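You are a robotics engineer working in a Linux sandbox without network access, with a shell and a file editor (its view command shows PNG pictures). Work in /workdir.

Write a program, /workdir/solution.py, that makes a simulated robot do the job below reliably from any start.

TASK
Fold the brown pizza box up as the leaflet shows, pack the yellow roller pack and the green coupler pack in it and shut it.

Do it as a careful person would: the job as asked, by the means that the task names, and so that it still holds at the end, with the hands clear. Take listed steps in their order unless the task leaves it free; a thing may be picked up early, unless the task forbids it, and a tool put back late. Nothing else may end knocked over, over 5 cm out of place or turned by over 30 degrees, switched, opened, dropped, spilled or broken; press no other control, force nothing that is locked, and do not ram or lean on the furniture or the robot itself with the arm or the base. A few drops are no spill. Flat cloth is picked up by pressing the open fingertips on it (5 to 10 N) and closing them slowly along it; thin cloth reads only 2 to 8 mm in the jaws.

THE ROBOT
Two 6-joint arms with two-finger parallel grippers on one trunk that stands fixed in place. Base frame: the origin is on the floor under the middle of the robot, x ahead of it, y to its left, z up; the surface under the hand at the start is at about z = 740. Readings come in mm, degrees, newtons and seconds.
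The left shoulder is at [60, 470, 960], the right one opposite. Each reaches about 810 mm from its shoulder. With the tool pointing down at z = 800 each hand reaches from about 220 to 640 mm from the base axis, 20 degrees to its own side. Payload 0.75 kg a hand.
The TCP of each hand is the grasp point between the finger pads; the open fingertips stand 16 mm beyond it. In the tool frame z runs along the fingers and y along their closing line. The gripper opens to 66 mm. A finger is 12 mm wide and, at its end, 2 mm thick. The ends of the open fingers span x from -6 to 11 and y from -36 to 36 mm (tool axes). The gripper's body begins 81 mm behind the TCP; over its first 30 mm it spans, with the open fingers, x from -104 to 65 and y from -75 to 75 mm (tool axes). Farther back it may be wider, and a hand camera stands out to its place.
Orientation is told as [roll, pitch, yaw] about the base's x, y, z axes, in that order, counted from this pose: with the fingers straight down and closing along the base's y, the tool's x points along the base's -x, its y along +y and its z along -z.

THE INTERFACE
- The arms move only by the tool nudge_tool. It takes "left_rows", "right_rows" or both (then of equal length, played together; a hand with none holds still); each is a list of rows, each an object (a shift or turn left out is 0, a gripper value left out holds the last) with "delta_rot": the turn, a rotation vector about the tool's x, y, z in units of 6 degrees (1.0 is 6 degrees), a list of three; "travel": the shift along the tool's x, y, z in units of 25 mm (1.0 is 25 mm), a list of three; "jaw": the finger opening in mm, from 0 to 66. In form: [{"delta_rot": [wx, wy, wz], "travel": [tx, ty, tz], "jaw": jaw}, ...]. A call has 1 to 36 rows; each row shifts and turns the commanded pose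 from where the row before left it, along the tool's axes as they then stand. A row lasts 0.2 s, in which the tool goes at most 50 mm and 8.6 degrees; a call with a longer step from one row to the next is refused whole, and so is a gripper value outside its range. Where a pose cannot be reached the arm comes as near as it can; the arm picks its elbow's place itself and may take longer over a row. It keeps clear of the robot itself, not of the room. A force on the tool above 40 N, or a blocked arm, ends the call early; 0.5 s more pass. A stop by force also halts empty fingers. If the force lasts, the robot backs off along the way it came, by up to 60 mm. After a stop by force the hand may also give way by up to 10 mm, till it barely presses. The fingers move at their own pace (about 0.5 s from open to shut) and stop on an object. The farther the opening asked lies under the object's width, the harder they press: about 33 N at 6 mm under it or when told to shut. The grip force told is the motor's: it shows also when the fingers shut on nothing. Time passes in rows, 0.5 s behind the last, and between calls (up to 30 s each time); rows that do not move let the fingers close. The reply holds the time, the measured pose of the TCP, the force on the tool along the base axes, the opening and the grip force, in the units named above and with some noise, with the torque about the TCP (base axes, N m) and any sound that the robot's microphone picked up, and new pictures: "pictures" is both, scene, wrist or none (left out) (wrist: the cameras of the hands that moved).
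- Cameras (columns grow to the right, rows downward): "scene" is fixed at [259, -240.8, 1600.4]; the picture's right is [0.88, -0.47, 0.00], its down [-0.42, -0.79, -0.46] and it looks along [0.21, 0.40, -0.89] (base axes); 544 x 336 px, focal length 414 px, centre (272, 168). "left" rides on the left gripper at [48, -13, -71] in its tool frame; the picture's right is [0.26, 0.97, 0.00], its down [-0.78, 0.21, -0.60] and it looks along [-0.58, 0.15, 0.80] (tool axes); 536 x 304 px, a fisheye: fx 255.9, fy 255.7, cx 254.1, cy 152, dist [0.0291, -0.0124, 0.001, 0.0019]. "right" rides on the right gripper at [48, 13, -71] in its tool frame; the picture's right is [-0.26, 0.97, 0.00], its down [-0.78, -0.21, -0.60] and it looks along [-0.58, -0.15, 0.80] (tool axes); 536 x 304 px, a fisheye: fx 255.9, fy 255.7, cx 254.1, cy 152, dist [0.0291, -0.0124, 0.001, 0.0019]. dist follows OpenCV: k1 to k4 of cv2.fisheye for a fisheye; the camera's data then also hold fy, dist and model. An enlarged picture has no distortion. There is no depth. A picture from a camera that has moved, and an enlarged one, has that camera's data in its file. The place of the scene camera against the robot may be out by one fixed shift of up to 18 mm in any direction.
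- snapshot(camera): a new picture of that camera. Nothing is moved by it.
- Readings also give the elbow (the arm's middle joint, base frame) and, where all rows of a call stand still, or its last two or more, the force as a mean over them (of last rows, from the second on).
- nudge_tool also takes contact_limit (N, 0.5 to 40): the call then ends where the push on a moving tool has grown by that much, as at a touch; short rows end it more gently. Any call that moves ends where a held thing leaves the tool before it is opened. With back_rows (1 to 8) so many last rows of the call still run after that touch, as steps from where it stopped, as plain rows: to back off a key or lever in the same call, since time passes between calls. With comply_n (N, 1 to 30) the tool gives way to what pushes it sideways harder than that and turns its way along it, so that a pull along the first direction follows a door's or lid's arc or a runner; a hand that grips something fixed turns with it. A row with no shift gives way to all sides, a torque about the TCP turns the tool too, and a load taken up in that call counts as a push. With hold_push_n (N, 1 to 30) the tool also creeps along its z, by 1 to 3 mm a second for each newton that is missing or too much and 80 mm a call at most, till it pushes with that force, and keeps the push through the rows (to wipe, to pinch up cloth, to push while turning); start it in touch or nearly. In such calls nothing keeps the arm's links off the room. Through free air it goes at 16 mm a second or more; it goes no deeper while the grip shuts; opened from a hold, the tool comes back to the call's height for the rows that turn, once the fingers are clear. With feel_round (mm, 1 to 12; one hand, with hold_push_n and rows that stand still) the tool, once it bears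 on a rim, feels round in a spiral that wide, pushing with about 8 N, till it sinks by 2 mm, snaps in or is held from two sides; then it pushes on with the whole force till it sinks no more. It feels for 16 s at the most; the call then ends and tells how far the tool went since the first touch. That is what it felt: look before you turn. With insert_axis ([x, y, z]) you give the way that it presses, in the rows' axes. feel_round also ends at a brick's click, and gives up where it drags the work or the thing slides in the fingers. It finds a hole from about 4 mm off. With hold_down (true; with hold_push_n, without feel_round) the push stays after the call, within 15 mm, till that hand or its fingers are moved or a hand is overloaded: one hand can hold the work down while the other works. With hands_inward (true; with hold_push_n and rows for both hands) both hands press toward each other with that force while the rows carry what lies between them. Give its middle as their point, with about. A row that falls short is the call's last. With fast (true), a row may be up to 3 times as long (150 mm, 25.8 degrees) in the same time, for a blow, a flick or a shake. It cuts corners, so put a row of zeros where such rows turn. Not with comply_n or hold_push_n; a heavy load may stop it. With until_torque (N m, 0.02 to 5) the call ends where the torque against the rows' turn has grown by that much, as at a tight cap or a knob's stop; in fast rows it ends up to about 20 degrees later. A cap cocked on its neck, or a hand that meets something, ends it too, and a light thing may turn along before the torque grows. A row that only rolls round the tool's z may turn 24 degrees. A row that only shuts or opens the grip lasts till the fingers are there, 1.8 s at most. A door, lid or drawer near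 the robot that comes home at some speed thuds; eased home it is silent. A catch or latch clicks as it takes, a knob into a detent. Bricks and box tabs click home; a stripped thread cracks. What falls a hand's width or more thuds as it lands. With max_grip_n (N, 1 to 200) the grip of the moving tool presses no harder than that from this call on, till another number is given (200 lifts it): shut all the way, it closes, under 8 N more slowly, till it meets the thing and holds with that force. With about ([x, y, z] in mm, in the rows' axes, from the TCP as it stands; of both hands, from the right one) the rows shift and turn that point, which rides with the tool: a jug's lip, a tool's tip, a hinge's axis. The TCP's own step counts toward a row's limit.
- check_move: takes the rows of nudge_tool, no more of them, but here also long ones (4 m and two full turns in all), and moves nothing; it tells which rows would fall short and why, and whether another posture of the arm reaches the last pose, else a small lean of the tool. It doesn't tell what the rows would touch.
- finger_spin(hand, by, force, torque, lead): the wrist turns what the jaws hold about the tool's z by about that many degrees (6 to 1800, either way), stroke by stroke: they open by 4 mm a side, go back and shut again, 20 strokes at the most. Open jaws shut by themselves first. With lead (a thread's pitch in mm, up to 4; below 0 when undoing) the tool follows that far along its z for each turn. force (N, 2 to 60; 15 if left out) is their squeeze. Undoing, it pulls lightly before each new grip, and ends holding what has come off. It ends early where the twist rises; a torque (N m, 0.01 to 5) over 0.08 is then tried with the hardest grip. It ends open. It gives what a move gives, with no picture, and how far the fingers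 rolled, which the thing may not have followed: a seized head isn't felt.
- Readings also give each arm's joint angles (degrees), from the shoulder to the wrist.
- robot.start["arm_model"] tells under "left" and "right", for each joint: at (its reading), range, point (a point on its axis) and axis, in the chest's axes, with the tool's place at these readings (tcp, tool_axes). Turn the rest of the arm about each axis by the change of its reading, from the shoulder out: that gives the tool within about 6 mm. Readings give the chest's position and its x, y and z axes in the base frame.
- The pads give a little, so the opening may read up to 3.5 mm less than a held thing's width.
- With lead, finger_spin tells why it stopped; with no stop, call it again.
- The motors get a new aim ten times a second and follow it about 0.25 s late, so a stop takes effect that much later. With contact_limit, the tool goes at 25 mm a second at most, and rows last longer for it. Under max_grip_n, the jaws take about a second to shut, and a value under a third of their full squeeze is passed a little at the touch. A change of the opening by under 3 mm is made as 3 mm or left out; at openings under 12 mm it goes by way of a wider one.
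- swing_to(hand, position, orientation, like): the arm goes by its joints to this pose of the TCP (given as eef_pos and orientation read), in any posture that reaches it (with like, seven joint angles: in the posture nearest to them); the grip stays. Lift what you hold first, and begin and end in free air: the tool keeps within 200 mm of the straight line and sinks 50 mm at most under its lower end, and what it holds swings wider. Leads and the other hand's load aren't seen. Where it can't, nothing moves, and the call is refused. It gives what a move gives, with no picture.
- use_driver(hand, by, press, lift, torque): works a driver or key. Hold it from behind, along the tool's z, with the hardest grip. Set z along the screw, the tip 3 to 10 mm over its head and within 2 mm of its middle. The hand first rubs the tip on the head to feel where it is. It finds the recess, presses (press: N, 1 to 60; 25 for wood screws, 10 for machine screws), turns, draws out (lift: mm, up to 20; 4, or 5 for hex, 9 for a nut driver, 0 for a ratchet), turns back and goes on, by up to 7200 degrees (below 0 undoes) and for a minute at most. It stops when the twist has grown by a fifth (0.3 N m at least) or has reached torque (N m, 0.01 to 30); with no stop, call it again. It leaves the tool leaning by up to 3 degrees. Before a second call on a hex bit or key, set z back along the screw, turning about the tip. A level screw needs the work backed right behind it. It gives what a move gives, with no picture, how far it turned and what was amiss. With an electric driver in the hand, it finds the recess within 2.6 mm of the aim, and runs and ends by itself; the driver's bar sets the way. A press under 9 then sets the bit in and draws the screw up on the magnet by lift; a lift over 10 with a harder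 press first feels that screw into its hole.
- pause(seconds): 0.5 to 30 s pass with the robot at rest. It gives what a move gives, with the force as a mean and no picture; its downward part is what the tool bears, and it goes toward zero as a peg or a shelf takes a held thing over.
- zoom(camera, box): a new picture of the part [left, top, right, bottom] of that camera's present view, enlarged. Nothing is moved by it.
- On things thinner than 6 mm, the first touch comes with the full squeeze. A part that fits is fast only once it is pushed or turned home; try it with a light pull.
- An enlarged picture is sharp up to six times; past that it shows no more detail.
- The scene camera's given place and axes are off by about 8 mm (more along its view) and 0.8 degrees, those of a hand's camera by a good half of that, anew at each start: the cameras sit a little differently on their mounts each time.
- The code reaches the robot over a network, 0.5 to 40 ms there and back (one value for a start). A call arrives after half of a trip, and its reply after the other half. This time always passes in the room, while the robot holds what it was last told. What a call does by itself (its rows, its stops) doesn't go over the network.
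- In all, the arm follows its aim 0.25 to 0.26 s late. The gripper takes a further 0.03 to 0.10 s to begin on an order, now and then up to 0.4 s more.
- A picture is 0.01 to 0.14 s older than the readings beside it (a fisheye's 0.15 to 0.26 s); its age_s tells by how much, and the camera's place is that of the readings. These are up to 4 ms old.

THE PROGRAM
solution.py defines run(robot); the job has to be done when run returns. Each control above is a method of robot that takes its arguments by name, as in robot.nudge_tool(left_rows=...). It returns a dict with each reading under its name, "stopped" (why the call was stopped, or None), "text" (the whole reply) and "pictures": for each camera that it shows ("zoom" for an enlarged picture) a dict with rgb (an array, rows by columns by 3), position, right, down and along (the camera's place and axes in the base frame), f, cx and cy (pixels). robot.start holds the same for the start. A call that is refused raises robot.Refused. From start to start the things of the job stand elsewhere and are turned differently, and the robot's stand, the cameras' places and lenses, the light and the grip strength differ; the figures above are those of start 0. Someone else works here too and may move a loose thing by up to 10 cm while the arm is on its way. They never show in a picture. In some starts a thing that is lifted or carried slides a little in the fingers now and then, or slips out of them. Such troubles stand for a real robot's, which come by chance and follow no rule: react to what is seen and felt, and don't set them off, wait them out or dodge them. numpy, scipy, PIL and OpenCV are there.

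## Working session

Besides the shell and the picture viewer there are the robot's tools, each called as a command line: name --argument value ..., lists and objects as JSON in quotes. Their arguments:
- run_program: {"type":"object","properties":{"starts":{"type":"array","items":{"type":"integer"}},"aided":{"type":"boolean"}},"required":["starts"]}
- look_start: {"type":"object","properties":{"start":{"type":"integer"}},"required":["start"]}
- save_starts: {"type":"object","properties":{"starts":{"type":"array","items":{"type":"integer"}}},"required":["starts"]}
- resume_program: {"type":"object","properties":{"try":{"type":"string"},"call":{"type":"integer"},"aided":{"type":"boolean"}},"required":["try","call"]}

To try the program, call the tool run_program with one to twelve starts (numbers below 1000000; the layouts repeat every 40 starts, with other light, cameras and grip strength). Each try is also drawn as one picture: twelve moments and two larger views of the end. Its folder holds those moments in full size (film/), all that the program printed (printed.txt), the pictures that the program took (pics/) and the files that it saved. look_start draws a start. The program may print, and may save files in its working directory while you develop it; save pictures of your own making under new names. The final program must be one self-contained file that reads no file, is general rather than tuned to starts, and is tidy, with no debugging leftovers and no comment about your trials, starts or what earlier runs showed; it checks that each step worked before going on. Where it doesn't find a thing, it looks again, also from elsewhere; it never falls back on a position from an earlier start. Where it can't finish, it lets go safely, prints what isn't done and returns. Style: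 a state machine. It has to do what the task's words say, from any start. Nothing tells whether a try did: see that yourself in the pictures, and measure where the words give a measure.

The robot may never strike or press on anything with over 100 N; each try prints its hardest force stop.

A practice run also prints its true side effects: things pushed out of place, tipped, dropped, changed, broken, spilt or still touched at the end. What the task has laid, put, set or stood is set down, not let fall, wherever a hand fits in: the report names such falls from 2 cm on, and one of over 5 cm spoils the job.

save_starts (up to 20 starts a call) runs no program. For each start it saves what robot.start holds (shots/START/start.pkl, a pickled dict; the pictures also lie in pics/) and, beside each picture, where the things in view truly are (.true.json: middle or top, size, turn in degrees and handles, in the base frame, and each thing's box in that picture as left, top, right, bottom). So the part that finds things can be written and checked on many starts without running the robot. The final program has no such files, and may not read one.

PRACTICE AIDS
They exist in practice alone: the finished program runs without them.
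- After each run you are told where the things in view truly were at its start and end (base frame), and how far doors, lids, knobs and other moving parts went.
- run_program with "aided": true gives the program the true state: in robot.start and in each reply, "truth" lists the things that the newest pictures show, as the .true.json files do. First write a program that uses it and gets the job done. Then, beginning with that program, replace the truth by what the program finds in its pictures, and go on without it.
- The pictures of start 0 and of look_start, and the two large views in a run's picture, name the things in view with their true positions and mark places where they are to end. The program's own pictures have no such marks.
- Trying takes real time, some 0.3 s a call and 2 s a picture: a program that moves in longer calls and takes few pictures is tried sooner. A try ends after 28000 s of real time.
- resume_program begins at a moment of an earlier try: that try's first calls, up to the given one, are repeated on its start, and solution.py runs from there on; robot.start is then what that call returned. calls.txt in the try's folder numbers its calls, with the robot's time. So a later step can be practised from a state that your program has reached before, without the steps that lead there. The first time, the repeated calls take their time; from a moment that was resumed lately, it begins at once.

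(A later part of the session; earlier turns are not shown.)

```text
truly, parts that move: brown pizza box inner wall turns from 90 (shut) to 0 (open) degrees: -0 at the start, -0 to 109.7 on the way, 93.3 at the end; brown pizza box right side turns from 90 (shut) to 0 (open) degrees: 0 at the start, 0 to 159.3 on the way, 90 at the end; brown pizza box back wall turns from 90 (shut) to 0 (open) degrees: -0 at the start, -1.4 to 90.5 on the way, 87.8 at the end; brown pizza box right back ear turns from 90 (shut) to 0 (open) degrees: 0 at the start, -72.6 to 155.6 on the way, 89.5 at the end; brown pizza box wall top turns from 90 (shut) to 0 (open) degrees: -0 at the start, -0 to 97.4 on the way, 85.9 at the end; brown pizza box front wall turns from 90 (shut) to 0 (open) degrees: -0 at the start, -0.1 to 90.6 on the way, 89.5 at the end; brown pizza box right front ear turns from 90 (shut) to 0 (open) degrees: -0 at the start, -72.7 to 148.2 on the way, 89.6 at the end; brown pizza box left side turns from 90 (shut) to 0 (open) degrees: 0 at the start, 0 to 154 on the way, 89.9 at the end
While raising the side walls and their ears: left hand out of reach, approached as far as the arm can: row 3 (row 3: the arm would meet the robot's body; short by 12.0 mm and 0.0 degrees)
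The box is folded, packed and shut.

start 101: the program ran to its end; ended at 1460 s after 852 calls; force stops 0; side effects: none; picture: runs/111_start101/film.png
truly, at the start (base frame, mm): brown pizza box middle [371.0, 132.0, 741.0], turned 8.0 degrees; yellow roller pack middle [429.0, -164.0, 757.0], turned 92.0 degrees; brown pizza box inside top [371.0, 133.0, 743.0], turned 8.0 degrees; green coupler pack middle [319.0, -167.0, 757.0], turned 92.0 degrees; small plywood board middle [374.0, -165.0, 744.0], turned 92.0 degrees; brown pizza box left side middle [254.0, 116.0, 741.0], turned to 0.0 degrees (shut 90.0, open 0.0); brown pizza box front wall middle [386.0, 24.0, 741.0], turned to -0.0 degrees (shut 90.0, open 0.0); brown pizza box left front ear middle [269.0, 9.0, 741.0], turned to -0.0 degrees (shut 90.0, open 0.0); brown pizza box wall top middle [390.0, -5.0, 741.0], turned to -0.0 degrees (shut 90.0, open 0.0); brown pizza box back wall middle [356.0, 239.0, 741.0], turned to -0.0 degrees (shut 90.0, open 0.0); brown pizza box left back ear middle [240.0, 222.0, 741.0], turned to 0.0 degrees (shut 90.0, open 0.0); brown pizza box inner wall middle [394.0, -34.0, 741.0], turned to -0.0 degrees (shut 90.0, open 0.0); brown pizza box right side middle [488.0, 148.0, 741.0], turned to 0.0 degrees (shut 90.0, open 0.0); brown pizza box right front ear middle [503.0, 41.0, 741.0], turned to -0.0 degrees (shut 90.0, open 0.0); brown pizza box right back ear middle [473.0, 254.0, 741.0], turned to 0.0 degrees (shut 90.0, open 0.0); cross coupler middle [545.0, -335.0, 753.0], turned -45.0 degrees
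truly, at the end (base frame, mm): brown pizza box middle [311.0, 38.0, 741.0], turned 0.0 degrees; small plywood board middle [373.0, -165.0, 744.0], turned 92.0 degrees; cross coupler middle [545.0, -335.0, 753.0], turned -45.0 degrees; brown pizza box wall top middle [311.0, -41.0, 795.0], turned to 88.8 degrees (shut 90.0, open 0.0); brown pizza box front wall middle [311.0, -44.0, 768.0], turned to 89.5 degrees (shut 90.0, open 0.0); brown pizza box lid flap middle [311.0, -32.0, 766.0], turned to 85.1 degrees (shut 90.0, open 0.0); teal gear motor middle [545.0, -436.0, 758.0], turned -90.0 degrees; nylon spacer middle [640.0, -330.0, 758.0], turned -90.0 degrees; nylon spacer middle [640.0, -360.0, 758.0], turned -90.0 degrees; brown pizza box lid middle [311.0, 45.0, 791.0], turned to 94.7 degrees (shut 90.0, open 0.0); pin rack middle [640.0, -375.0, 747.0], turned -90.0 degrees; brown pizza box right side middle [403.0, 38.0, 768.0], turned to 89.9 degrees (shut 90.0, open 0.0); brown pizza box right lid wing middle [398.0, 42.0, 771.0], turned to 91.5 degrees (shut 90.0, open 0.0); brown pizza box left side middle [219.0, 38.0, 768.0], turned to 89.7 degrees (shut 90.0, open 0.0); brown pizza box left lid wing middle [225.0, 42.0, 771.0], turned to 92.9 degrees (shut 90.0, open 0.0); roller post middle [715.0, -308.0, 760.0], turned -90.0 degrees
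truly, parts that move: brown pizza box left side turns from 90 (shut) to 0 (open) degrees: 0 at the start, 0 to 149.7 on the way, 89.7 at the end; brown pizza box front wall turns from 90 (shut) to 0 (open) degrees: -0 at the start, -0 to 90.6 on the way, 89.5 at the end; brown pizza box left front ear turns from 90 (shut) to 0 (open) degrees: -0 at the start, -39.2 to 146.1 on the way, 89.6 at the end; brown pizza box wall top turns from 90 (shut) to 0 (open) degrees: -0 at the start, -0 to 97.3 on the way, 88.8 at the end; brown pizza box back wall turns from 90 (shut) to 0 (open) degrees: -0 at the start, -1 to 90.5 on the way, 87.8 at the end; brown pizza box left back ear turns from 90 (shut) to 0 (open) degrees: 0 at the start, -39.1 to 159.5 on the way, 89.6 at the end; brown pizza box inner wall turns from 90 (shut) to 0 (open) degrees: -0 at the start, -0.1 to 109.8 on the way, 90.5 at the end; brown pizza box right side turns from 90 (shut) to 0 (open) degrees: 0 at the start, 0 to 159.4 on the way, 89.9 at the end
The box is folded, packed and shut.

start 102: the program ran to its end; ended at 2014 s after 1171 calls; force stops 1, the hardest at 44 N; side effects: none; picture: runs/111_start102/film.png
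truly, at the start (base frame, mm): brown pizza box middle [437.0, 95.0, 742.0], turned -1.0 degrees; yellow roller pack middle [302.0, -224.0, 757.0], turned -89.0 degrees; brown pizza box inside top [437.0, 97.0, 743.0], turned -1.0 degrees; green coupler pack middle [412.0, -221.0, 757.0], turned -89.0 degrees; small plywood board middle [357.0, -222.0, 744.0], turned -89.0 degrees; brown pizza box left side middle [319.0, 98.0, 742.0], turned to 0.0 degrees (shut 90.0, open 0.0); brown pizza box inner wall middle [433.0, -72.0, 742.0], turned to 0.0 degrees (shut 90.0, open 0.0); brown pizza box left front ear middle [316.0, -10.0, 742.0], turned to 0.0 degrees (shut 90.0, open 0.0); brown pizza box wall top middle [434.0, -43.0, 742.0], turned to 0.0 degrees (shut 90.0, open 0.0); brown pizza box left back ear middle [321.0, 205.0, 742.0], turned to -0.0 degrees (shut 90.0, open 0.0); brown pizza box front wall middle [434.0, -13.0, 742.0], turned to -0.0 degrees (shut 90.0, open 0.0); cross coupler middle [545.0, -385.0, 753.0], turned -45.0 degrees; brown pizza box back wall middle [439.0, 203.0, 742.0], turned to 0.1 degrees (shut 90.0, open 0.0); brown pizza box right front ear middle [552.0, -15.0, 742.0], turned to -0.0 degrees (shut 90.0, open 0.0); brown pizza box right side middle [555.0, 93.0, 742.0], turned to -0.0 degrees (shut 90.0, open 0.0); nylon spacer middle [640.0, -380.0, 758.0], turned -90.0 degrees
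truly, at the end (base frame, mm): brown pizza box middle [389.0, 38.0, 741.0], turned 0.0 degrees; small plywood board middle [357.0, -222.0, 744.0], turned -89.0 degrees; brown pizza box wall top middle [389.0, -40.0, 795.0], turned to 89.1 degrees (shut 90.0, open 0.0); cross coupler middle [545.0, -385.0, 753.0], turned -45.0 degrees; brown pizza box front wall middle [389.0, -44.0, 768.0], turned to 89.5 degrees (shut 90.0, open 0.0); brown pizza box lid flap middle [389.0, -32.0, 766.0], turned to 85.1 degrees (shut 90.0, open 0.0); teal gear motor middle [545.0, -486.0, 758.0], turned -90.0 degrees; brown pizza box lid middle [389.0, 45.0, 791.0], turned to 94.7 degrees (shut 90.0, open 0.0); nylon spacer middle [640.0, -380.0, 758.0], turned -90.0 degrees; nylon spacer middle [640.0, -410.0, 758.0], turned -90.0 degrees; brown pizza box left side middle [298.0, 39.0, 768.0], turned to 89.7 degrees (shut 90.0, open 0.0); brown pizza box left lid wing middle [304.0, 43.0, 771.0], turned to 93.7 degrees (shut 90.0, open 0.0); brass thumb nut middle [640.0, -440.0, 754.0], turned -90.0 degrees; brown pizza box right side middle [481.0, 37.0, 768.0], turned to 89.8 degrees (shut 90.0, open 0.0); pin rack middle [640.0, -425.0, 747.0], turned -90.0 degrees; brown pizza box right lid wing middle [477.0, 42.0, 771.0], turned to 89.0 degrees (shut 90.0, open 0.0)
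truly, parts that move: brown pizza box left side turns from 90 (shut) to 0 (open) degrees: 0 at the start, 0 to 146.9 on the way, 89.7 at the end; brown pizza box inner wall turns from 90 (shut) to 0 (open) degrees: 0 at the start, -0.4 to 109.1 on the way, 90.2 at the end; brown pizza box left front ear turns from 90 (shut) to 0 (open) degrees: 0 at the start, -27.9 to 146.9 on the way, 89.6 at the end; brown pizza box wall top turns from 90 (shut) to 0 (open) degrees: 0 at the start, -0.7 to 97.3 on the way, 89.1 at the end; brown pizza box left back ear turns from 90 (shut) to 0 (open) degrees: -0 at the start, -27.9 to 159.9 on the way, 89.6 at the end; brown pizza box front wall turns from 90 (shut) to 0 (open) degrees: -0 at the start, -0.1 to 90.6 on the way, 89.5 at the end; brown pizza box back wall turns from 90 (shut) to 0 (open) degrees: 0.1 at the start, -0.6 to 90.5 on the way, 87.8 at the end; brown pizza box right front ear turns from 90 (shut) to 0 (open) degrees: -0 at the start, -73.5 to 148.1 on the way, 89.6 at the end
While rolling the front wall over: stopped in row 4 (left hand): the force on the tool passed its limit at 44 N (the readings are from after the stop); the commanded pose is now the measured one
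The box is folded, packed and shut.

start 103: the program ran to its end; ended at 2280 s after 1277 calls; force stops 0; side effects: none; picture: runs/111_start103/film.png
truly, at the start (base frame, mm): brown pizza box middle [394.0, 51.0, 742.0], turned -2.0 degrees; yellow roller pack middle [330.0, -218.0, 757.0], turned -88.0 degrees; brown pizza box inside top [394.0, 52.0, 743.0], turned -2.0 degrees; green coupler pack middle [439.0, -214.0, 757.0], turned -88.0 degrees; brown pizza box left side middle [276.0, 54.0, 742.0], turned to 0.0 degrees (shut 90.0, open 0.0); small plywood board middle [384.0, -216.0, 744.0], turned -88.0 degrees; brown pizza box left front ear middle [273.0, -53.0, 742.0], turned to 0.0 degrees (shut 90.0, open 0.0); brown pizza box left back ear middle [279.0, 162.0, 742.0], turned to -0.0 degrees (shut 90.0, open 0.0); brown pizza box front wall middle [391.0, -58.0, 742.0], turned to -0.0 degrees (shut 90.0, open 0.0); brown pizza box inner wall middle [389.0, -117.0, 742.0], turned to 0.0 degrees (shut 90.0, open 0.0); brown pizza box wall top middle [390.0, -87.0, 742.0], turned to 0.0 degrees (shut 90.0, open 0.0); brown pizza box back wall middle [397.0, 159.0, 742.0], turned to 0.1 degrees (shut 90.0, open 0.0); brown pizza box right side middle [512.0, 47.0, 742.0], turned to -0.0 degrees (shut 90.0, open 0.0); brown pizza box left lid wing middle [293.0, 268.0, 742.0], turned to -0.0 degrees (shut 90.0, open 0.0); brown pizza box right front ear middle [509.0, -60.0, 742.0], turned to -0.0 degrees (shut 90.0, open 0.0); brown pizza box lid middle [400.0, 262.0, 742.0], turned to 0.0 degrees (shut 90.0, open 0.0)
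truly, at the end (base frame, mm): brown pizza box middle [389.0, 6.0, 741.0], turned 0.0 degrees; teal gear motor middle [495.0, -536.0, 758.0], turned -90.0 degrees; square turntable plinth middle [540.0, -680.0, 768.0], turned -90.0 degrees; cross coupler middle [495.0, -435.0, 753.0], turned -45.0 degrees
truly, parts that move: brown pizza box left side turns from 90 (shut) to 0 (open) degrees: 0 at the start, 0 to 149.8 on the way, 89.7 at the end; brown pizza box left front ear turns from 90 (shut) to 0 (open) degrees: 0 at the start, -39.6 to 148.1 on the way, 89.6 at the end; brown pizza box left back ear turns from 90 (shut) to 0 (open) degrees: -0 at the start, -39.5 to 159.3 on the way, 89.5 at the end; brown pizza box front wall turns from 90 (shut) to 0 (open) degrees: -0 at the start, -0 to 90.6 on the way, 89.5 at the end; brown pizza box inner wall turns from 90 (shut) to 0 (open) degrees: 0 at the start, 0 to 109.8 on the way, 90.4 at the end; brown pizza box wall top turns from 90 (shut) to 0 (open) degrees: 0 at the start, -0.1 to 97.4 on the way, 88.9 at the end; brown pizza box back wall turns from 90 (shut) to 0 (open) degrees: 0.1 at the start, -1 to 90.5 on the way, 87.8 at the end; brown pizza box right side turns from 90 (shut) to 0 (open) degrees: -0 at the start, -0 to 158.3 on the way, 90.1 at the end
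The box is folded, packed and shut.

start 106: the program ran to its end; ended at 1633 s after 925 calls; force stops 0; side effects: none; picture: runs/111_start106/film.png
truly, at the start (base frame, mm): brown pizza box middle [434.0, 105.0, 741.0], turned 7.0 degrees; yellow roller pack middle [459.0, -195.0, 757.0], turned 91.0 degrees; brown pizza box inside top [434.0, 107.0, 743.0], turned 7.0 degrees; green coupler pack middle [349.0, -197.0, 757.0], turned 91.0 degrees; small plywood board middle [404.0, -196.0, 744.0], turned 91.0 degrees; brown pizza box left side middle [316.0, 91.0, 741.0], turned to 0.0 degrees (shut 90.0, open 0.0); brown pizza box inner wall middle [454.0, -61.0, 741.0], turned to -0.0 degrees (shut 90.0, open 0.0); brown pizza box wall top middle [451.0, -32.0, 741.0], turned to -0.0 degrees (shut 90.0, open 0.0); brown pizza box left back ear middle [304.0, 197.0, 741.0], turned to 0.0 degrees (shut 90.0, open 0.0); brown pizza box left front ear middle [330.0, -16.0, 741.0], turned to -0.0 degrees (shut 90.0, open 0.0); brown pizza box front wall middle [447.0, -2.0, 741.0], turned to -0.0 degrees (shut 90.0, open 0.0); brown pizza box back wall middle [421.0, 212.0, 741.0], turned to -0.0 degrees (shut 90.0, open 0.0); brown pizza box left lid wing middle [301.0, 305.0, 741.0], turned to 0.0 degrees (shut 90.0, open 0.0); brown pizza box right side middle [551.0, 119.0, 741.0], turned to 0.0 degrees (shut 90.0, open 0.0); brown pizza box lid middle [408.0, 315.0, 741.0], turned to 0.0 degrees (shut 90.0, open 0.0); brown pizza box right front ear middle [564.0, 13.0, 741.0], turned to -0.0 degrees (shut 90.0, open 0.0)
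truly, at the end (base frame, mm): brown pizza box middle [394.0, 9.0, 741.0], turned 0.0 degrees; yellow roller pack middle [361.0, 16.0, 751.0], turned 90.0 degrees; brown pizza box inside top [394.0, 11.0, 743.0], turned 0.0 degrees; green coupler pack middle [425.0, 18.0, 751.0], turned 90.0 degrees; small plywood board middle [404.0, -196.0, 744.0], turned 91.0 degrees; brown pizza box wall top middle [394.0, -69.0, 795.0], turned to 88.8 degrees (shut 90.0, open 0.0); brown pizza box front wall middle [394.0, -72.0, 768.0], turned to 89.5 degrees (shut 90.0, open 0.0); brown pizza box inner wall middle [394.0, -65.0, 769.0], turned to 90.4 degrees (shut 90.0, open 0.0); brown pizza box lid flap middle [394.0, -61.0, 766.0], turned to 85.0 degrees (shut 90.0, open 0.0); brown pizza box lid middle [394.0, 17.0, 791.0], turned to 94.7 degrees (shut 90.0, open 0.0); cross coupler middle [595.0, -385.0, 753.0], turned -45.0 degrees; brown pizza box left side middle [303.0, 9.0, 768.0], turned to 91.3 degrees (shut 90.0, open 0.0); brown pizza box left lid wing middle [307.0, 14.0, 771.0], turned to 90.8 degrees (shut 90.0, open 0.0); brown pizza box right side middle [485.0, 10.0, 768.0], turned to 90.0 degrees (shut 90.0, open 0.0); brown pizza box right lid wing middle [481.0, 14.0, 771.0], turned to 89.9 degrees (shut 90.0, open 0.0); teal gear motor middle [595.0, -486.0, 758.0], turned -90.0 degrees
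truly, parts that move: brown pizza box left side turns from 90 (shut) to 0 (open) degrees: 0 at the start, 0 to 160.2 on the way, 91.3 at the end; brown pizza box inner wall turns from 90 (shut) to 0 (open) degrees: -0 at the start, -0.2 to 110.1 on the way, 90.4 at the end; brown pizza box wall top turns from 90 (shut) to 0 (open) degrees: -0 at the start, -0 to 97.5 on the way, 88.8 at the end; brown pizza box left back ear turns from 90 (shut) to 0 (open) degrees: 0 at the start, -75.6 to 160.1 on the way, 89.5 at the end; brown pizza box left front ear turns from 90 (shut) to 0 (open) degrees: -0 at the start, -75.6 to 147.9 on the way, 89.6 at the end; brown pizza box front wall turns from 90 (shut) to 0 (open) degrees: -0 at the start, -0 to 90.5 on the way, 89.5 at the end; brown pizza box back wall turns from 90 (shut) to 0 (open) degrees: -0 at the start, -0.5 to 90.5 on the way, 87.8 at the end; brown pizza box left lid wing turns from 90 (shut) to 0 (open) degrees: 0 at the start, 0 to 156.2 on the way, 90.8 at the end
The box is folded, packed and shut.

start 109: the program ran to its end; ended at 1996 s after 1154 calls; force stops 0; side effects: none; picture: runs/111_start109/film.png
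truly, at the start (base frame, mm): brown pizza box middle [358.0, 205.0, 742.0], turned -13.0 degrees; yellow roller pack middle [314.0, -142.0, 757.0], turned -113.0 degrees; brown pizza box inside top [358.0, 207.0, 743.0], turned -13.0 degrees; green coupler pack middle [415.0, -185.0, 757.0], turned -113.0 degrees; brown pizza box right back ear middle [497.0, 283.0, 742.0], turned to -0.0 degrees (shut 90.0, open 0.0); brown pizza box right lid wing middle [510.0, 390.0, 742.0], turned to 0.0 degrees (shut 90.0, open 0.0); brown pizza box back wall middle [382.0, 310.0, 742.0], turned to 0.1 degrees (shut 90.0, open 0.0); brown pizza box lid middle [405.0, 411.0, 742.0], turned to 0.0 degrees (shut 90.0, open 0.0); brown pizza box right side middle [473.0, 179.0, 742.0], turned to -0.0 degrees (shut 90.0, open 0.0); purple cloth middle [602.0, 462.0, 756.0], its own corners [[618.0, 584.0, 741.0], [665.0, 459.0, 741.0], [532.0, 389.0, 740.0], [514.0, 417.0, 740.0]], 26% lying open; brown pizza box lid flap middle [427.0, 507.0, 742.0], turned to -0.0 degrees (shut 90.0, open 0.0); brown pizza box inner wall middle [320.0, 42.0, 742.0], turned to 0.0 degrees (shut 90.0, open 0.0); brown pizza box left lid wing middle [301.0, 438.0, 742.0], turned to -0.0 degrees (shut 90.0, open 0.0); brown pizza box left back ear middle [266.0, 336.0, 742.0], turned to -0.0 degrees (shut 90.0, open 0.0); small plywood board middle [364.0, -164.0, 744.0], turned -113.0 degrees; brown pizza box wall top middle [327.0, 70.0, 742.0], turned to 0.0 degrees (shut 90.0, open 0.0)
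truly, at the end (base frame, mm): brown pizza box middle [369.0, 31.0, 741.0], turned 0.0 degrees; small plywood board middle [364.0, -164.0, 744.0], turned -113.0 degrees; cross coupler middle [495.0, -335.0, 753.0], turned -45.0 degrees; brown pizza box wall top middle [370.0, -48.0, 795.0], turned to 89.2 degrees (shut 90.0, open 0.0); brown pizza box front wall middle [370.0, -51.0, 768.0], turned to 89.5 degrees (shut 90.0, open 0.0); brown pizza box inner wall middle [370.0, -44.0, 768.0], turned to 90.0 degrees (shut 90.0, open 0.0); brown pizza box lid flap middle [370.0, -39.0, 766.0], turned to 85.1 degrees (shut 90.0, open 0.0); nylon spacer middle [590.0, -330.0, 758.0], turned -90.0 degrees; nylon spacer middle [590.0, -360.0, 758.0], turned -90.0 degrees; brass thumb nut middle [590.0, -390.0, 754.0], turned -90.0 degrees; pin rack middle [590.0, -375.0, 747.0], turned -90.0 degrees; brass thumb nut middle [590.0, -420.0, 754.0], turned -90.0 degrees; brown pizza box lid middle [369.0, 38.0, 791.0], turned to 94.7 degrees (shut 90.0, open 0.0); brown pizza box left side middle [278.0, 30.0, 768.0], turned to 90.0 degrees (shut 90.0, open 0.0); brown pizza box left lid wing middle [284.0, 35.0, 771.0], turned to 94.2 degrees (shut 90.0, open 0.0); roller post middle [665.0, -308.0, 760.0], turned -90.0 degrees
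truly, parts that move: brown pizza box right back ear turns from 90 (shut) to 0 (open) degrees: -0 at the start, -71.3 to 155.6 on the way, 89.5 at the end; brown pizza box right lid wing turns from 90 (shut) to 0 (open) degrees: 0 at the start, -0.1 to 155.9 on the way, 90.7 at the end; brown pizza box back wall turns from 90 (shut) to 0 (open) degrees: 0.1 at the start, -1.4 to 90.5 on the way, 87.8 at the end; brown pizza box lid turns from 90 (shut) to 0 (open) degrees: 0 at the start, -0.5 to 94.7 on the way, 94.7 at the end; brown pizza box right side turns from 90 (shut) to 0 (open) degrees: -0 at the start, -0 to 158.8 on the way, 90 at the end; brown pizza box lid flap turns from 90 (shut) to 0 (open) degrees: -0 at the start, -3.9 to 114.6 on the way, 85.1 at the end; brown pizza box inner wall turns from 90 (shut) to 0 (open) degrees: 0 at the start, -0.2 to 109.7 on the way, 90 at the end; brown pizza box left lid wing turns from 90 (shut) to 0 (open) degrees: -0 at the start, -0 to 162.7 on the way, 94.2 at the end
The box is folded, packed and shut.

start 113: the program ran to its end; ended at 1761 s after 954 calls; force stops 0; side effects: none; picture: runs/111_start113/film.png
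truly, at the start (base frame, mm): brown pizza box middle [459.0, 126.0, 741.0], turned 3.0 degrees; yellow roller pack middle [367.0, -291.0, 757.0], turned 5.0 degrees; brown pizza box inside top [459.0, 127.0, 743.0], turned 3.0 degrees; green coupler pack middle [357.0, -181.0, 757.0], turned 5.0 degrees; small plywood board middle [362.0, -236.0, 744.0], turned 5.0 degrees; brown pizza box left side middle [341.0, 120.0, 741.0], turned to 0.0 degrees (shut 90.0, open 0.0); brown pizza box left front ear middle [347.0, 13.0, 741.0], turned to -0.0 degrees (shut 90.0, open 0.0); brown pizza box left back ear middle [337.0, 227.0, 741.0], turned to 0.0 degrees (shut 90.0, open 0.0); brown pizza box inner wall middle [467.0, -42.0, 741.0], turned to -0.0 degrees (shut 90.0, open 0.0); brown pizza box front wall middle [465.0, 18.0, 741.0], turned to -0.0 degrees (shut 90.0, open 0.0); brown pizza box wall top middle [466.0, -12.0, 741.0], turned to -0.0 degrees (shut 90.0, open 0.0); brown pizza box back wall middle [454.0, 234.0, 741.0], turned to -0.0 degrees (shut 90.0, open 0.0); brown pizza box left lid wing middle [342.0, 335.0, 741.0], turned to 0.0 degrees (shut 90.0, open 0.0); cross coupler middle [595.0, -385.0, 753.0], turned -45.0 degrees; brown pizza box right side middle [578.0, 131.0, 741.0], turned to 0.0 degrees (shut 90.0, open 0.0); brown pizza box lid middle [449.0, 337.0, 741.0], turned to 0.0 degrees (shut 90.0, open 0.0)
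truly, at the end (base frame, mm): brown pizza box middle [391.0, 0.0, 741.0], turned -1.0 degrees
truly, parts that move: brown pizza box left side turns from 90 (shut) to 0 (open) degrees: 0 at the start, 0 to 148.5 on the way, 89.7 at the end; brown pizza box left front ear turns from 90 (shut) to 0 (open) degrees: -0 at the start, -34.6 to 147.9 on the way, 89.6 at the end; brown pizza box left back ear turns from 90 (shut) to 0 (open) degrees: 0 at the start, -34.5 to 159.6 on the way, 89.5 at the end; brown pizza box inner wall turns from 90 (shut) to 0 (open) degrees: -0 at the start, -0.1 to 109.8 on the way, 89.6 at the end; brown pizza box front wall turns from 90 (shut) to 0 (open) degrees: -0 at the start, -0 to 90.6 on the way, 89.5 at the end; brown pizza box wall top turns from 90 (shut) to 0 (open) degrees: -0 at the start, -0 to 97.3 on the way, 89.6 at the end; brown pizza box back wall turns from 90 (shut) to 0 (open) degrees: -0 at the start, -0.9 to 90.5 on the way, 87.8 at the end; brown pizza box left lid wing turns from 90 (shut) to 0 (open) degrees: 0 at the start, 0 to 160.8 on the way, 93 at the end
The box is folded, packed and shut.

start 115: the program ran to its end; ended at 1523 s after 882 calls; force stops 0; side effects: none; picture: runs/111_start115/film.png
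truly, at the start (base frame, mm): brown pizza box middle [379.0, 77.0, 741.0], turned 29.0 degrees; yellow roller pack middle [331.0, -234.0, 757.0], turned -172.0 degrees; brown pizza box inside top [378.0, 79.0, 743.0], turned 29.0 degrees; green coupler pack middle [345.0, -343.0, 757.0], turned -172.0 degrees; brown pizza box left side middle [276.0, 20.0, 741.0], turned to 0.0 degrees (shut 90.0, open 0.0); brown pizza box front wall middle [432.0, -17.0, 741.0], turned to -0.0 degrees (shut 90.0, open 0.0); brown pizza box back wall middle [327.0, 172.0, 741.0], turned to -0.0 degrees (shut 90.0, open 0.0); brown pizza box left front ear middle [328.0, -74.0, 741.0], turned to -0.0 degrees (shut 90.0, open 0.0); brown pizza box left back ear middle [224.0, 115.0, 741.0], turned to 0.0 degrees (shut 90.0, open 0.0); brown pizza box wall top middle [446.0, -43.0, 741.0], turned to -0.0 degrees (shut 90.0, open 0.0); brown pizza box right side middle [483.0, 135.0, 741.0], turned to -0.0 degrees (shut 90.0, open 0.0); brown pizza box inner wall middle [460.0, -69.0, 741.0], turned to -0.0 degrees (shut 90.0, open 0.0); small plywood board middle [338.0, -288.0, 744.0], turned -172.0 degrees; brown pizza box right front ear middle [535.0, 40.0, 741.0], turned to -0.0 degrees (shut 90.0, open 0.0); brown pizza box right back ear middle [431.0, 229.0, 741.0], turned to 0.0 degrees (shut 90.0, open 0.0); brown pizza box lid middle [277.0, 262.0, 741.0], turned to -0.0 degrees (shut 90.0, open 0.0)
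truly, at the end (base frame, mm): brown pizza box middle [354.0, 16.0, 741.0], turned 0.0 degrees; small plywood board middle [338.0, -288.0, 744.0], turned -172.0 degrees; brown pizza box wall top middle [354.0, -62.0, 795.0], turned to 90.2 degrees (shut 90.0, open 0.0); brown pizza box front wall middle [354.0, -66.0, 768.0], turned to 89.5 degrees (shut 90.0, open 0.0); brown pizza box lid flap middle [354.0, -54.0, 766.0], turned to 85.1 degrees (shut 90.0, open 0.0); cross coupler middle [545.0, -435.0, 753.0], turned -45.0 degrees; brown pizza box lid middle [354.0, 23.0, 791.0], turned to 94.7 degrees (shut 90.0, open 0.0); brown pizza box right side middle [445.0, 16.0, 768.0], turned to 90.1 degrees (shut 90.0, open 0.0); brown pizza box right lid wing middle [441.0, 21.0, 771.0], turned to 89.8 degrees (shut 90.0, open 0.0); brown pizza box left side middle [262.0, 16.0, 768.0], turned to 89.7 degrees (shut 90.0, open 0.0); brown pizza box left lid wing middle [268.0, 21.0, 771.0], turned to 93.3 degrees (shut 90.0, open 0.0); nylon spacer middle [640.0, -430.0, 758.0], turned -90.0 degrees; teal gear motor middle [545.0, -536.0, 758.0], turned -90.0 degrees; nylon spacer middle [640.0, -460.0, 758.0], turned -90.0 degrees; pin rack middle [640.0, -475.0, 747.0], turned -90.0 degrees; brass thumb nut middle [640.0, -490.0, 754.0], turned -90.0 degrees
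truly, parts that move: brown pizza box left side turns from 90 (shut) to 0 (open) degrees: 0 at the start, 0 to 150.7 on the way, 89.7 at the end; brown pizza box front wall turns from 90 (shut) to 0 (open) degrees: -0 at the start, -0 to 90.6 on the way, 89.5 at the end; brown pizza box back wall turns from 90 (shut) to 0 (open) degrees: -0 at the start, -2 to 90.5 on the way, 87.8 at the end; brown pizza box left front ear turns from 90 (shut) to 0 (open) degrees: -0 at the start, -43.4 to 146.2 on the way, 89.6 at the end; brown pizza box left back ear turns from 90 (shut) to 0 (open) degrees: 0 at the start, -43.4 to 159.7 on the way, 89.5 at the end; brown pizza box wall top turns from 90 (shut) to 0 (open) degrees: -0 at the start, -0 to 97.5 on the way, 90.2 at the end; brown pizza box right side turns from 90 (shut) to 0 (open) degrees: -0 at the start, -0 to 160 on the way, 90.1 at the end; brown pizza box inner wall turns from 90 (shut) to 0 (open) degrees: -0 at the start, -0 to 99.7 on the way, 89 at the end
The box is folded, packed and shut.

start 119: the program ran to its end; ended at 1556 s after 899 calls; force stops 0; side effects: none; picture: runs/111_start119/film.png
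truly, at the start (base frame, mm): brown pizza box middle [287.0, 75.0, 741.0], turned 24.0 degrees; yellow roller pack middle [307.0, -245.0, 757.0], turned -77.0 degrees; brown pizza box inside top [287.0, 76.0, 743.0], turned 24.0 degrees; green coupler pack middle [415.0, -221.0, 757.0], turned -77.0 degrees; small plywood board middle [361.0, -233.0, 744.0], turned -77.0 degrees; brown pizza box right side middle [396.0, 122.0, 741.0], turned to -0.0 degrees (shut 90.0, open 0.0); brown pizza box inner wall middle [355.0, -79.0, 741.0], turned to -0.0 degrees (shut 90.0, open 0.0); brown pizza box right front ear middle [439.0, 24.0, 741.0], turned to -0.0 degrees (shut 90.0, open 0.0); brown pizza box front wall middle [331.0, -25.0, 741.0], turned to -0.0 degrees (shut 90.0, open 0.0); brown pizza box wall top middle [343.0, -52.0, 741.0], turned to -0.0 degrees (shut 90.0, open 0.0); brown pizza box right back ear middle [352.0, 221.0, 741.0], turned to 0.0 degrees (shut 90.0, open 0.0); brown pizza box back wall middle [244.0, 174.0, 741.0], turned to -0.0 degrees (shut 90.0, open 0.0); brown pizza box left front ear middle [223.0, -71.0, 741.0], turned to -0.0 degrees (shut 90.0, open 0.0); brown pizza box left side middle [179.0, 27.0, 741.0], turned to -0.0 degrees (shut 90.0, open 0.0); cross coupler middle [495.0, -435.0, 753.0], turned -45.0 degrees; box leaflet middle [626.0, -20.0, 873.0], turned -84.0 degrees
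truly, at the end (base frame, mm): brown pizza box middle [407.0, 38.0, 741.0], turned -1.0 degrees; small plywood board middle [362.0, -233.0, 744.0], turned -77.0 degrees; brown pizza box wall top middle [406.0, -40.0, 795.0], turned to 88.6 degrees (shut 90.0, open 0.0); cross coupler middle [495.0, -435.0, 753.0], turned -45.0 degrees; brown pizza box front wall middle [406.0, -44.0, 768.0], turned to 89.5 degrees (shut 90.0, open 0.0); brown pizza box lid flap middle [406.0, -32.0, 766.0], turned to 85.1 degrees (shut 90.0, open 0.0); brown pizza box lid middle [407.0, 45.0, 791.0], turned to 94.7 degrees (shut 90.0, open 0.0); teal gear motor middle [495.0, -536.0, 758.0], turned -90.0 degrees; brown pizza box left side middle [316.0, 40.0, 768.0], turned to 89.7 degrees (shut 90.0, open 0.0); brown pizza box left lid wing middle [321.0, 44.0, 771.0], turned to 93.3 degrees (shut 90.0, open 0.0); pin rack middle [590.0, -475.0, 747.0], turned -90.0 degrees; box leaflet middle [630.0, -20.0, 873.0], turned -84.0 degrees; brown pizza box right side middle [499.0, 37.0, 768.0], turned to 89.7 degrees (shut 90.0, open 0.0); brown pizza box right lid wing middle [494.0, 42.0, 771.0], turned to 91.0 degrees (shut 90.0, open 0.0)
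truly, parts that move: brown pizza box right side turns from 90 (shut) to 0 (open) degrees: -0 at the start, -0 to 156 on the way, 89.7 at the end; brown pizza box inner wall turns from 90 (shut) to 0 (open) degrees: -0 at the start, -0 to 109.6 on the way, 90.6 at the end; brown pizza box right front ear turns from 90 (shut) to 0 (open) degrees: -0 at the start, -59.9 to 148.3 on the way, 89.6 at the end; brown pizza box front wall turns from 90 (shut) to 0 (open) degrees: -0 at the start, -0.1 to 90.6 on the way, 89.5 at the end; brown pizza box wall top turns from 90 (shut) to 0 (open) degrees: -0 at the start, -0 to 97.4 on the way, 88.6 at the end; brown pizza box right back ear turns from 90 (shut) to 0 (open) degrees: 0 at the start, -59.9 to 154.8 on the way, 89.5 at the end; brown pizza box back wall turns from 90 (shut) to 0 (open) degrees: -0 at the start, -1.1 to 90.5 on the way, 87.8 at the end; brown pizza box left front ear turns from 90 (shut) to 0 (open) degrees: -0 at the start, -45 to 147.9 on the way, 89.6 at the end
While packing the packs: the yellow roller pack is not under the hand
While packing the packs: the yellow roller pack is not under the hand
While packing the packs: the yellow roller pack is not under the hand
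The box is folded, packed and shut.

start 123: the program ran to its end; ended at 1556 s after 902 calls; force stops 0; side effects: none; picture: runs/111_start123/film.png
truly, at the start (base frame, mm): brown pizza box middle [411.0, 91.0, 741.0], turned 18.0 degrees; yellow roller pack middle [291.0, -223.0, 757.0], turned -97.0 degrees; brown pizza box inside top [410.0, 92.0, 743.0], turned 18.0 degrees; green coupler pack middle [400.0, -237.0, 757.0], turned -97.0 degrees; brown pizza box left side middle [298.0, 55.0, 741.0], turned to 0.0 degrees (shut 90.0, open 0.0); brown pizza box left back ear middle [266.0, 157.0, 741.0], turned to 0.0 degrees (shut 90.0, open 0.0); brown pizza box left front ear middle [331.0, -48.0, 741.0], turned to -0.0 degrees (shut 90.0, open 0.0); brown pizza box back wall middle [378.0, 194.0, 741.0], turned to -0.0 degrees (shut 90.0, open 0.0); brown pizza box front wall middle [444.0, -12.0, 741.0], turned to -0.0 degrees (shut 90.0, open 0.0); small plywood board middle [345.0, -230.0, 744.0], turned -97.0 degrees; brown pizza box wall top middle [453.0, -41.0, 741.0], turned to -0.0 degrees (shut 90.0, open 0.0); brown pizza box inner wall middle [462.0, -69.0, 741.0], turned to -0.0 degrees (shut 90.0, open 0.0); brown pizza box right side middle [524.0, 127.0, 741.0], turned to 0.0 degrees (shut 90.0, open 0.0); brown pizza box right back ear middle [491.0, 229.0, 741.0], turned to 0.0 degrees (shut 90.0, open 0.0); brown pizza box left lid wing middle [243.0, 262.0, 741.0], turned to 0.0 degrees (shut 90.0, open 0.0); brown pizza box right front ear middle [556.0, 24.0, 741.0], turned to -0.0 degrees (shut 90.0, open 0.0)
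truly, at the end (base frame, mm): brown pizza box middle [350.0, 21.0, 741.0], turned -1.0 degrees; small plywood board middle [346.0, -229.0, 744.0], turned -97.0 degrees; brown pizza box wall top middle [348.0, -58.0, 795.0], turned to 89.5 degrees (shut 90.0, open 0.0); brown pizza box front wall middle [348.0, -61.0, 768.0], turned to 89.5 degrees (shut 90.0, open 0.0); brown pizza box inner wall middle [348.0, -54.0, 768.0], turned to 89.7 degrees (shut 90.0, open 0.0); brown pizza box lid flap middle [349.0, -49.0, 766.0], turned to 85.1 degrees (shut 90.0, open 0.0); cross coupler middle [545.0, -385.0, 753.0], turned -45.0 degrees; brown pizza box lid middle [350.0, 28.0, 791.0], turned to 94.7 degrees (shut 90.0, open 0.0); teal gear motor middle [545.0, -486.0, 758.0], turned -90.0 degrees; brown pizza box right side middle [441.0, 19.0, 768.0], turned to 90.1 degrees (shut 90.0, open 0.0); brown pizza box right lid wing middle [438.0, 24.0, 771.0], turned to 88.5 degrees (shut 90.0, open 0.0); brown pizza box left side middle [258.0, 23.0, 768.0], turned to 89.7 degrees (shut 90.0, open 0.0); brown pizza box left lid wing middle [264.0, 27.0, 771.0], turned to 93.4 degrees (shut 90.0, open 0.0); pin rack middle [640.0, -425.0, 747.0], turned -90.0 degrees; roller post middle [715.0, -358.0, 760.0], turned -90.0 degrees
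truly, parts that move: brown pizza box left side turns from 90 (shut) to 0 (open) degrees: 0 at the start, 0 to 150.7 on the way, 89.7 at the end; brown pizza box left back ear turns from 90 (shut) to 0 (open) degrees: 0 at the start, -43.6 to 157 on the way, 89.6 at the end; brown pizza box left front ear turns from 90 (shut) to 0 (open) degrees: -0 at the start, -43.6 to 148.4 on the way, 89.6 at the end; brown pizza box back wall turns from 90 (shut) to 0 (open) degrees: -0 at the start, -0.5 to 90.5 on the way, 87.8 at the end; brown pizza box front wall turns from 90 (shut) to 0 (open) degrees: -0 at the start, -0.8 to 90.6 on the way, 89.5 at the end; brown pizza box wall top turns from 90 (shut) to 0 (open) degrees: -0 at the start, -0.3 to 97.6 on the way, 89.5 at the end; brown pizza box inner wall turns from 90 (shut) to 0 (open) degrees: -0 at the start, -0 to 100.1 on the way, 89.7 at the end; brown pizza box right side turns from 90 (shut) to 0 (open) degrees: 0 at the start, 0 to 158.7 on the way, 90.1 at the end
While packing the packs: the yellow roller pack is not under the hand
While packing the packs: the yellow roller pack is not under the hand
While packing the packs: the yellow roller pack is not under the hand
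The box is folded, packed and shut.
```

```bash
cd /workdir; cp sol_111.py solution.py; cat chk.py; python3 chk.py 111; for r in runs/111_*; do echo -n "${r#runs/111_start}: "; grep "^==" $r/log.txt | awk '{print $3}' | uniq -c | awk '{printf "%s%s ",$2,($1>1?"*"$1:"")}'; echo; done
```

```text
"""for each start of a run: the box after packing, and at the end"""
import sys,glob,json,cv2,numpy as np
ims=[]
for r in sorted(glob.glob(f'runs/{sys.argv[1]}_start*'),key=lambda s:int(s.split('start')[1])):
    fs=sorted(glob.glob(r+'/pics/*.png'),key=lambda s:int(s.split('/')[-1].split('_')[0]))
    P=lambda f: json.load(open(f[:-3]+'json'))['position']; p=P([f for f in fs if 'scene' in f][0]); scene=[k for k,f in enumerate(fs) if 'zoom' in f and P(f)==p]
    hand=max(k for k,f in enumerate(fs) if f.endswith(('right.png','left.png')))
    a=cv2.imread(fs[min([k for k in scene if k>hand]+[scene[-1]])]); b=cv2.imread(fs[scene[-1]])
    im=np.hstack([cv2.resize(x,(250,154),interpolation=cv2.INTER_AREA) for x in (a,b)]); cv2.putText(im,r.split('start')[1],(3,16),0,0.6,(0,0,255),2); ims.append(im)
ims+=[ims[0]*0]*(-len(ims)%3)
cv2.imwrite('view/m.png',np.vstack([np.hstack(ims[i:i+3]) for i in range(0,len(ims),3)]))
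101: prepare raise_wall*2 fold_ear*4 raise_front curl_front seat_tabs raise_lid bend_wing*2 press_wing*2 raise_lid bend_flap stow*2 shut_lid 
102: prepare free_blank prepare free_blank prepare raise_wall*2 fold_ear*4 raise_front*3 curl_front seat_tabs raise_lid bend_wing*2 press_wing*2 raise_lid bend_flap stow*2 shut_lid 
103: prepare free_blank prepare free_blank prepare free_blank prepare raise_wall*3 fold_ear*4 raise_front curl_front seat_tabs raise_lid bend_wing*2 press_wing*2 raise_lid bend_flap stow*2 shut_lid 
106: prepare raise_wall*3 fold_ear*4 raise_front curl_front seat_tabs raise_lid bend_wing*2 press_wing*2 raise_lid bend_flap stow*2 shut_lid 
109: prepare free_blank prepare free_blank prepare raise_wall*3 fold_ear*4 raise_front curl_front seat_tabs raise_lid bend_wing*2 press_wing*2 raise_lid bend_flap stow*2 shut_lid 
113: prepare raise_wall*3 fold_ear*4 raise_front curl_front seat_tabs raise_lid bend_wing*2 press_wing*2 raise_lid bend_flap stow*2 shut_lid 
115: prepare raise_wall*2 fold_ear*4 raise_front curl_front seat_tabs raise_lid bend_wing*2 press_wing*2 raise_lid bend_flap stow*2 shut_lid 
119: prepare raise_wall*2 fold_ear*4 raise_front curl_front seat_tabs raise_lid bend_wing*2 press_wing*2 raise_lid bend_flap stow*5 shut_lid 
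123: prepare raise_wall*3 fold_ear*4 raise_front curl_front seat_tabs raise_lid bend_wing*2 press_wing*2 raise_lid bend_flap stow*5 shut_lid 
85: prepare raise_wall*3 fold_ear*5 raise_front curl_front seat_tabs raise_lid bend_wing*2 press_wing*2 raise_lid bend_flap stow*2 shut_lid 
94: prepare raise_wall*3 fold_ear*4 raise_front curl_front seat_tabs raise_lid bend_wing*2 press_wing*2 raise_lid bend_flap stow*2 shut_lid 
98: prepare raise_wall*2 fold_ear*5 raise_front curl_front seat_tabs raise_lid bend_wing*2 press_wing*2 raise_lid bend_flap stow*2 shut_lid 
```

View /workdir/view/m.png

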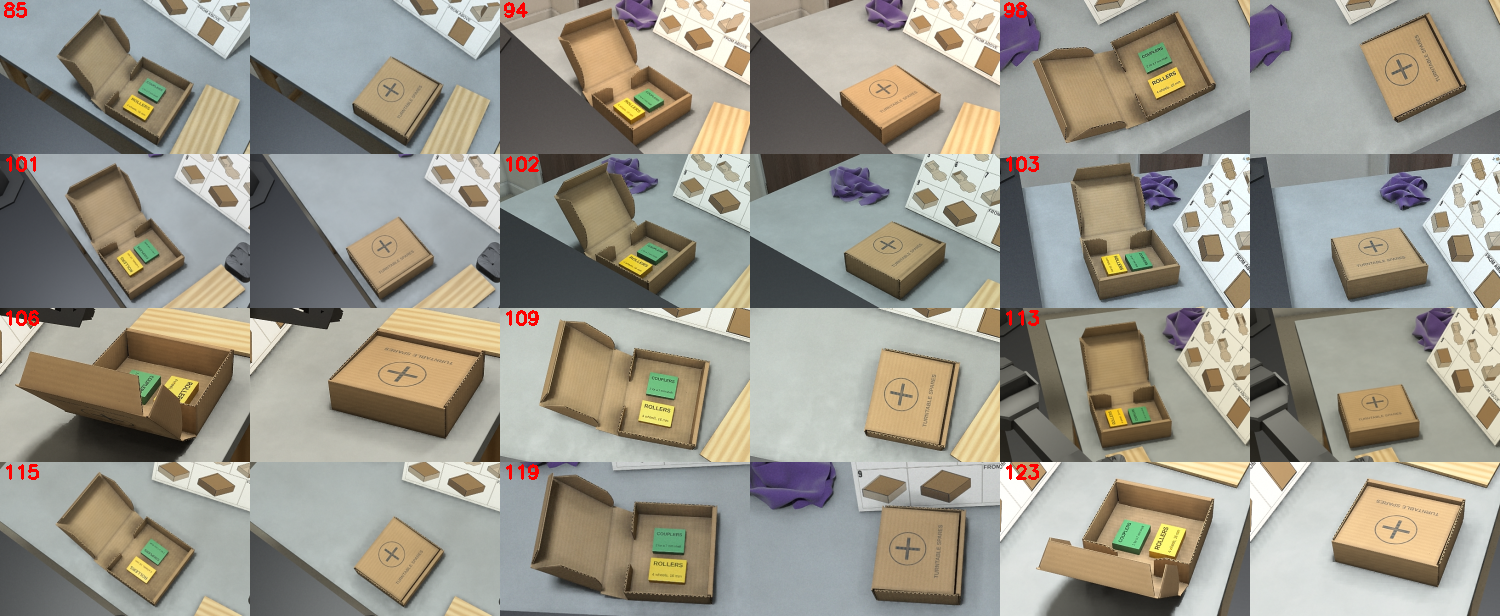

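```bash
cd /workdir; cmp solution.py sol_111.py && echo same; grep -n -i -B12 -A6 "not under the hand" runs/111_start119/log.txt | cut -c1-220 | head -120
```

```text
same
165-     709 dwelt l e [1 2 2] g 1.8 F 10 held [ 0.   0.4 -0.2] 0.5
166-  722 look [356.9 126.5   0.2] fit  flap=64 back=38 lid=14
167-== 722 stow YRP t 1331 1573
168-  725 search [ 306. -246.  -80.  746.] 0.6
169-plan 25.9 [318.  36.   0.] right Fetch  tip[-33   8   6] z[  0   0 -10] y[-10   0   0] crowd 8.7 hold None
170-shift left Carry FW tip[ 92 -30  30] z[  0  -3 -10] y[10  0  0] [356.9 126.5   0.2] -> [318.  36.   0.]
171-  728 look [357.3 124.5   0.6] fit  
172-     731 gripped l e [ 1 -2  0] g 1.8 F 6
173-     732 shifted l e [1 0 2] g 1.8 F 9
174-  740 look [317.7  36.5   0.4] fit  
175-plan 11.0 [317.7  36.5   0.4] right Fetch  tip[-33   8   6] z[  0   0 -10] y[-10   0   0] crowd 8.7 hold None
176-  742 inspect [ 305.  -237.9  -74.3  740. ] 0.1
177:TROUBLE the yellow roller pack is not under the hand
178-  749 look [317.7  36.1  -0.1] fit  
179-== 749 stow YRP t 1367 1615
180-  752 search [ 306. -246.  -80.  746.] 0.4
181-plan 11.1 [317.7  36.1  -0.1] right Fetch  tip[-33   8   6] z[  0   0 -10] y[-10   0   0] crowd 8.7 hold None
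182-  754 inspect [ 304.6 -238.9  -74.6  740. ] 0.2
183:TROUBLE the yellow roller pack is not under the hand
184-  761 look [318.   35.8  -0.2] fit  
185-== 761 stow YRP t 1377 1628
186-  764 search [ 306. -246.  -80.  746.] 0.4
187-plan 11.1 [318.   35.8  -0.2] right Fetch  tip[-33   8   6] z[  0   0 -10] y[-10   0   0] crowd 8.7 hold None
188-  766 inspect [ 304.1 -238.2  -76.4  740. ] 0.2
189:TROUBLE the yellow roller pack is not under the hand
190-  773 look [318.   35.9  -0.1] fit  
191-== 773 stow YRP t 1386 1642
192-  776 search [ 306. -246.  -80.  746.] 0.4
193-plan 11.1 [318.   35.9  -0.1] right Fetch  tip[-33   8   6] z[  0   0 -10] y[-10   0   0] crowd 8.7 hold None
194-  778 inspect [ 305.  -238.7  -76.1  740. ] 0.4
195-  780 inspect [ 304.9 -244.1  -76.1  744. ] 0.7
```

```bash
cd /workdir; ls src; wc -l src/*.py; ls runs/111_start119 runs/111_start123 | head -120
```

```text
a_geom.py
b_arm.py
c_card.py
d_see.py
e_sight.py
f_moves.py
g_room.py
h_plan.py
i_hands.py
j_job.py
    95 src/a_geom.py
   321 src/b_arm.py
   191 src/c_card.py
   274 src/d_see.py
   238 src/e_sight.py
   531 src/f_moves.py
    97 src/g_room.py
   162 src/h_plan.py
   382 src/i_hands.py
   200 src/j_job.py
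  2491 total
runs/111_start119:
calls.txt
film
film.png
inspect_0742.pkl
inspect_0754.pkl
inspect_0766.pkl
inspect_0778.pkl
inspect_0780.pkl
inspect_0794.pkl
inspect_0806.pkl
inspect_0809.pkl
inspect_0821.pkl
log.txt
look_0078.pkl
look_0091.pkl
look_0094.pkl
look_0101.pkl
look_0134.pkl
look_0137.pkl
look_0150.pkl
look_0153.pkl
look_0160.pkl
look_0192.pkl
look_0195.pkl
look_0202.pkl
look_0221.pkl
look_0224.pkl
look_0237.pkl
look_0240.pkl
look_0247.pkl
look_0266.pkl
look_0269.pkl
look_0283.pkl
look_0286.pkl
look_0293.pkl
look_0312.pkl
look_0315.pkl
look_0328.pkl
look_0331.pkl
look_0338.pkl
look_0358.pkl
look_0361.pkl
look_0368.pkl
look_0401.pkl
look_0404.pkl
look_0411.pkl
look_0451.pkl
look_0455.pkl
look_0467.pkl
look_0470.pkl
look_0484.pkl
look_0487.pkl
look_0494.pkl
look_0532.pkl
look_0535.pkl
look_0542.pkl
look_0563.pkl
look_0566.pkl
look_0572.pkl
look_0592.pkl
look_0595.pkl
look_0602.pkl
look_0623.pkl
look_0626.pkl
look_0633.pkl
look_0652.pkl
look_0655.pkl
look_0662.pkl
look_0693.pkl
look_0696.pkl
look_0703.pkl
look_0722.pkl
look_0728.pkl
look_0740.pkl
look_0749.pkl
look_0761.pkl
look_0773.pkl
look_0785.pkl
look_0801.pkl
look_0815.pkl
look_0828.pkl
look_0831.pkl
look_0845.pkl
look_0848.pkl
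look_0855.pkl
look_0899.pkl
mark_134.pkl
mark_192.pkl
mark_221.pkl
mark_266.pkl
mark_312.pkl
mark_358.pkl
mark_401.pkl
mark_451.pkl
mark_467.pkl
mark_532.pkl
mark_563.pkl
mark_592.pkl
mark_623.pkl
mark_652.pkl
mark_693.pkl
mark_722.pkl
mark_749.pkl
mark_75.pkl
mark_761.pkl
mark_773.pkl
mark_801.pkl
mark_828.pkl
pics
printed.txt
rec.pkl
search_0725.pkl
search_0752.pkl
search_0764.pkl
search_0776.pkl
search_0804.pkl
solution.py
survey072.pkl
```

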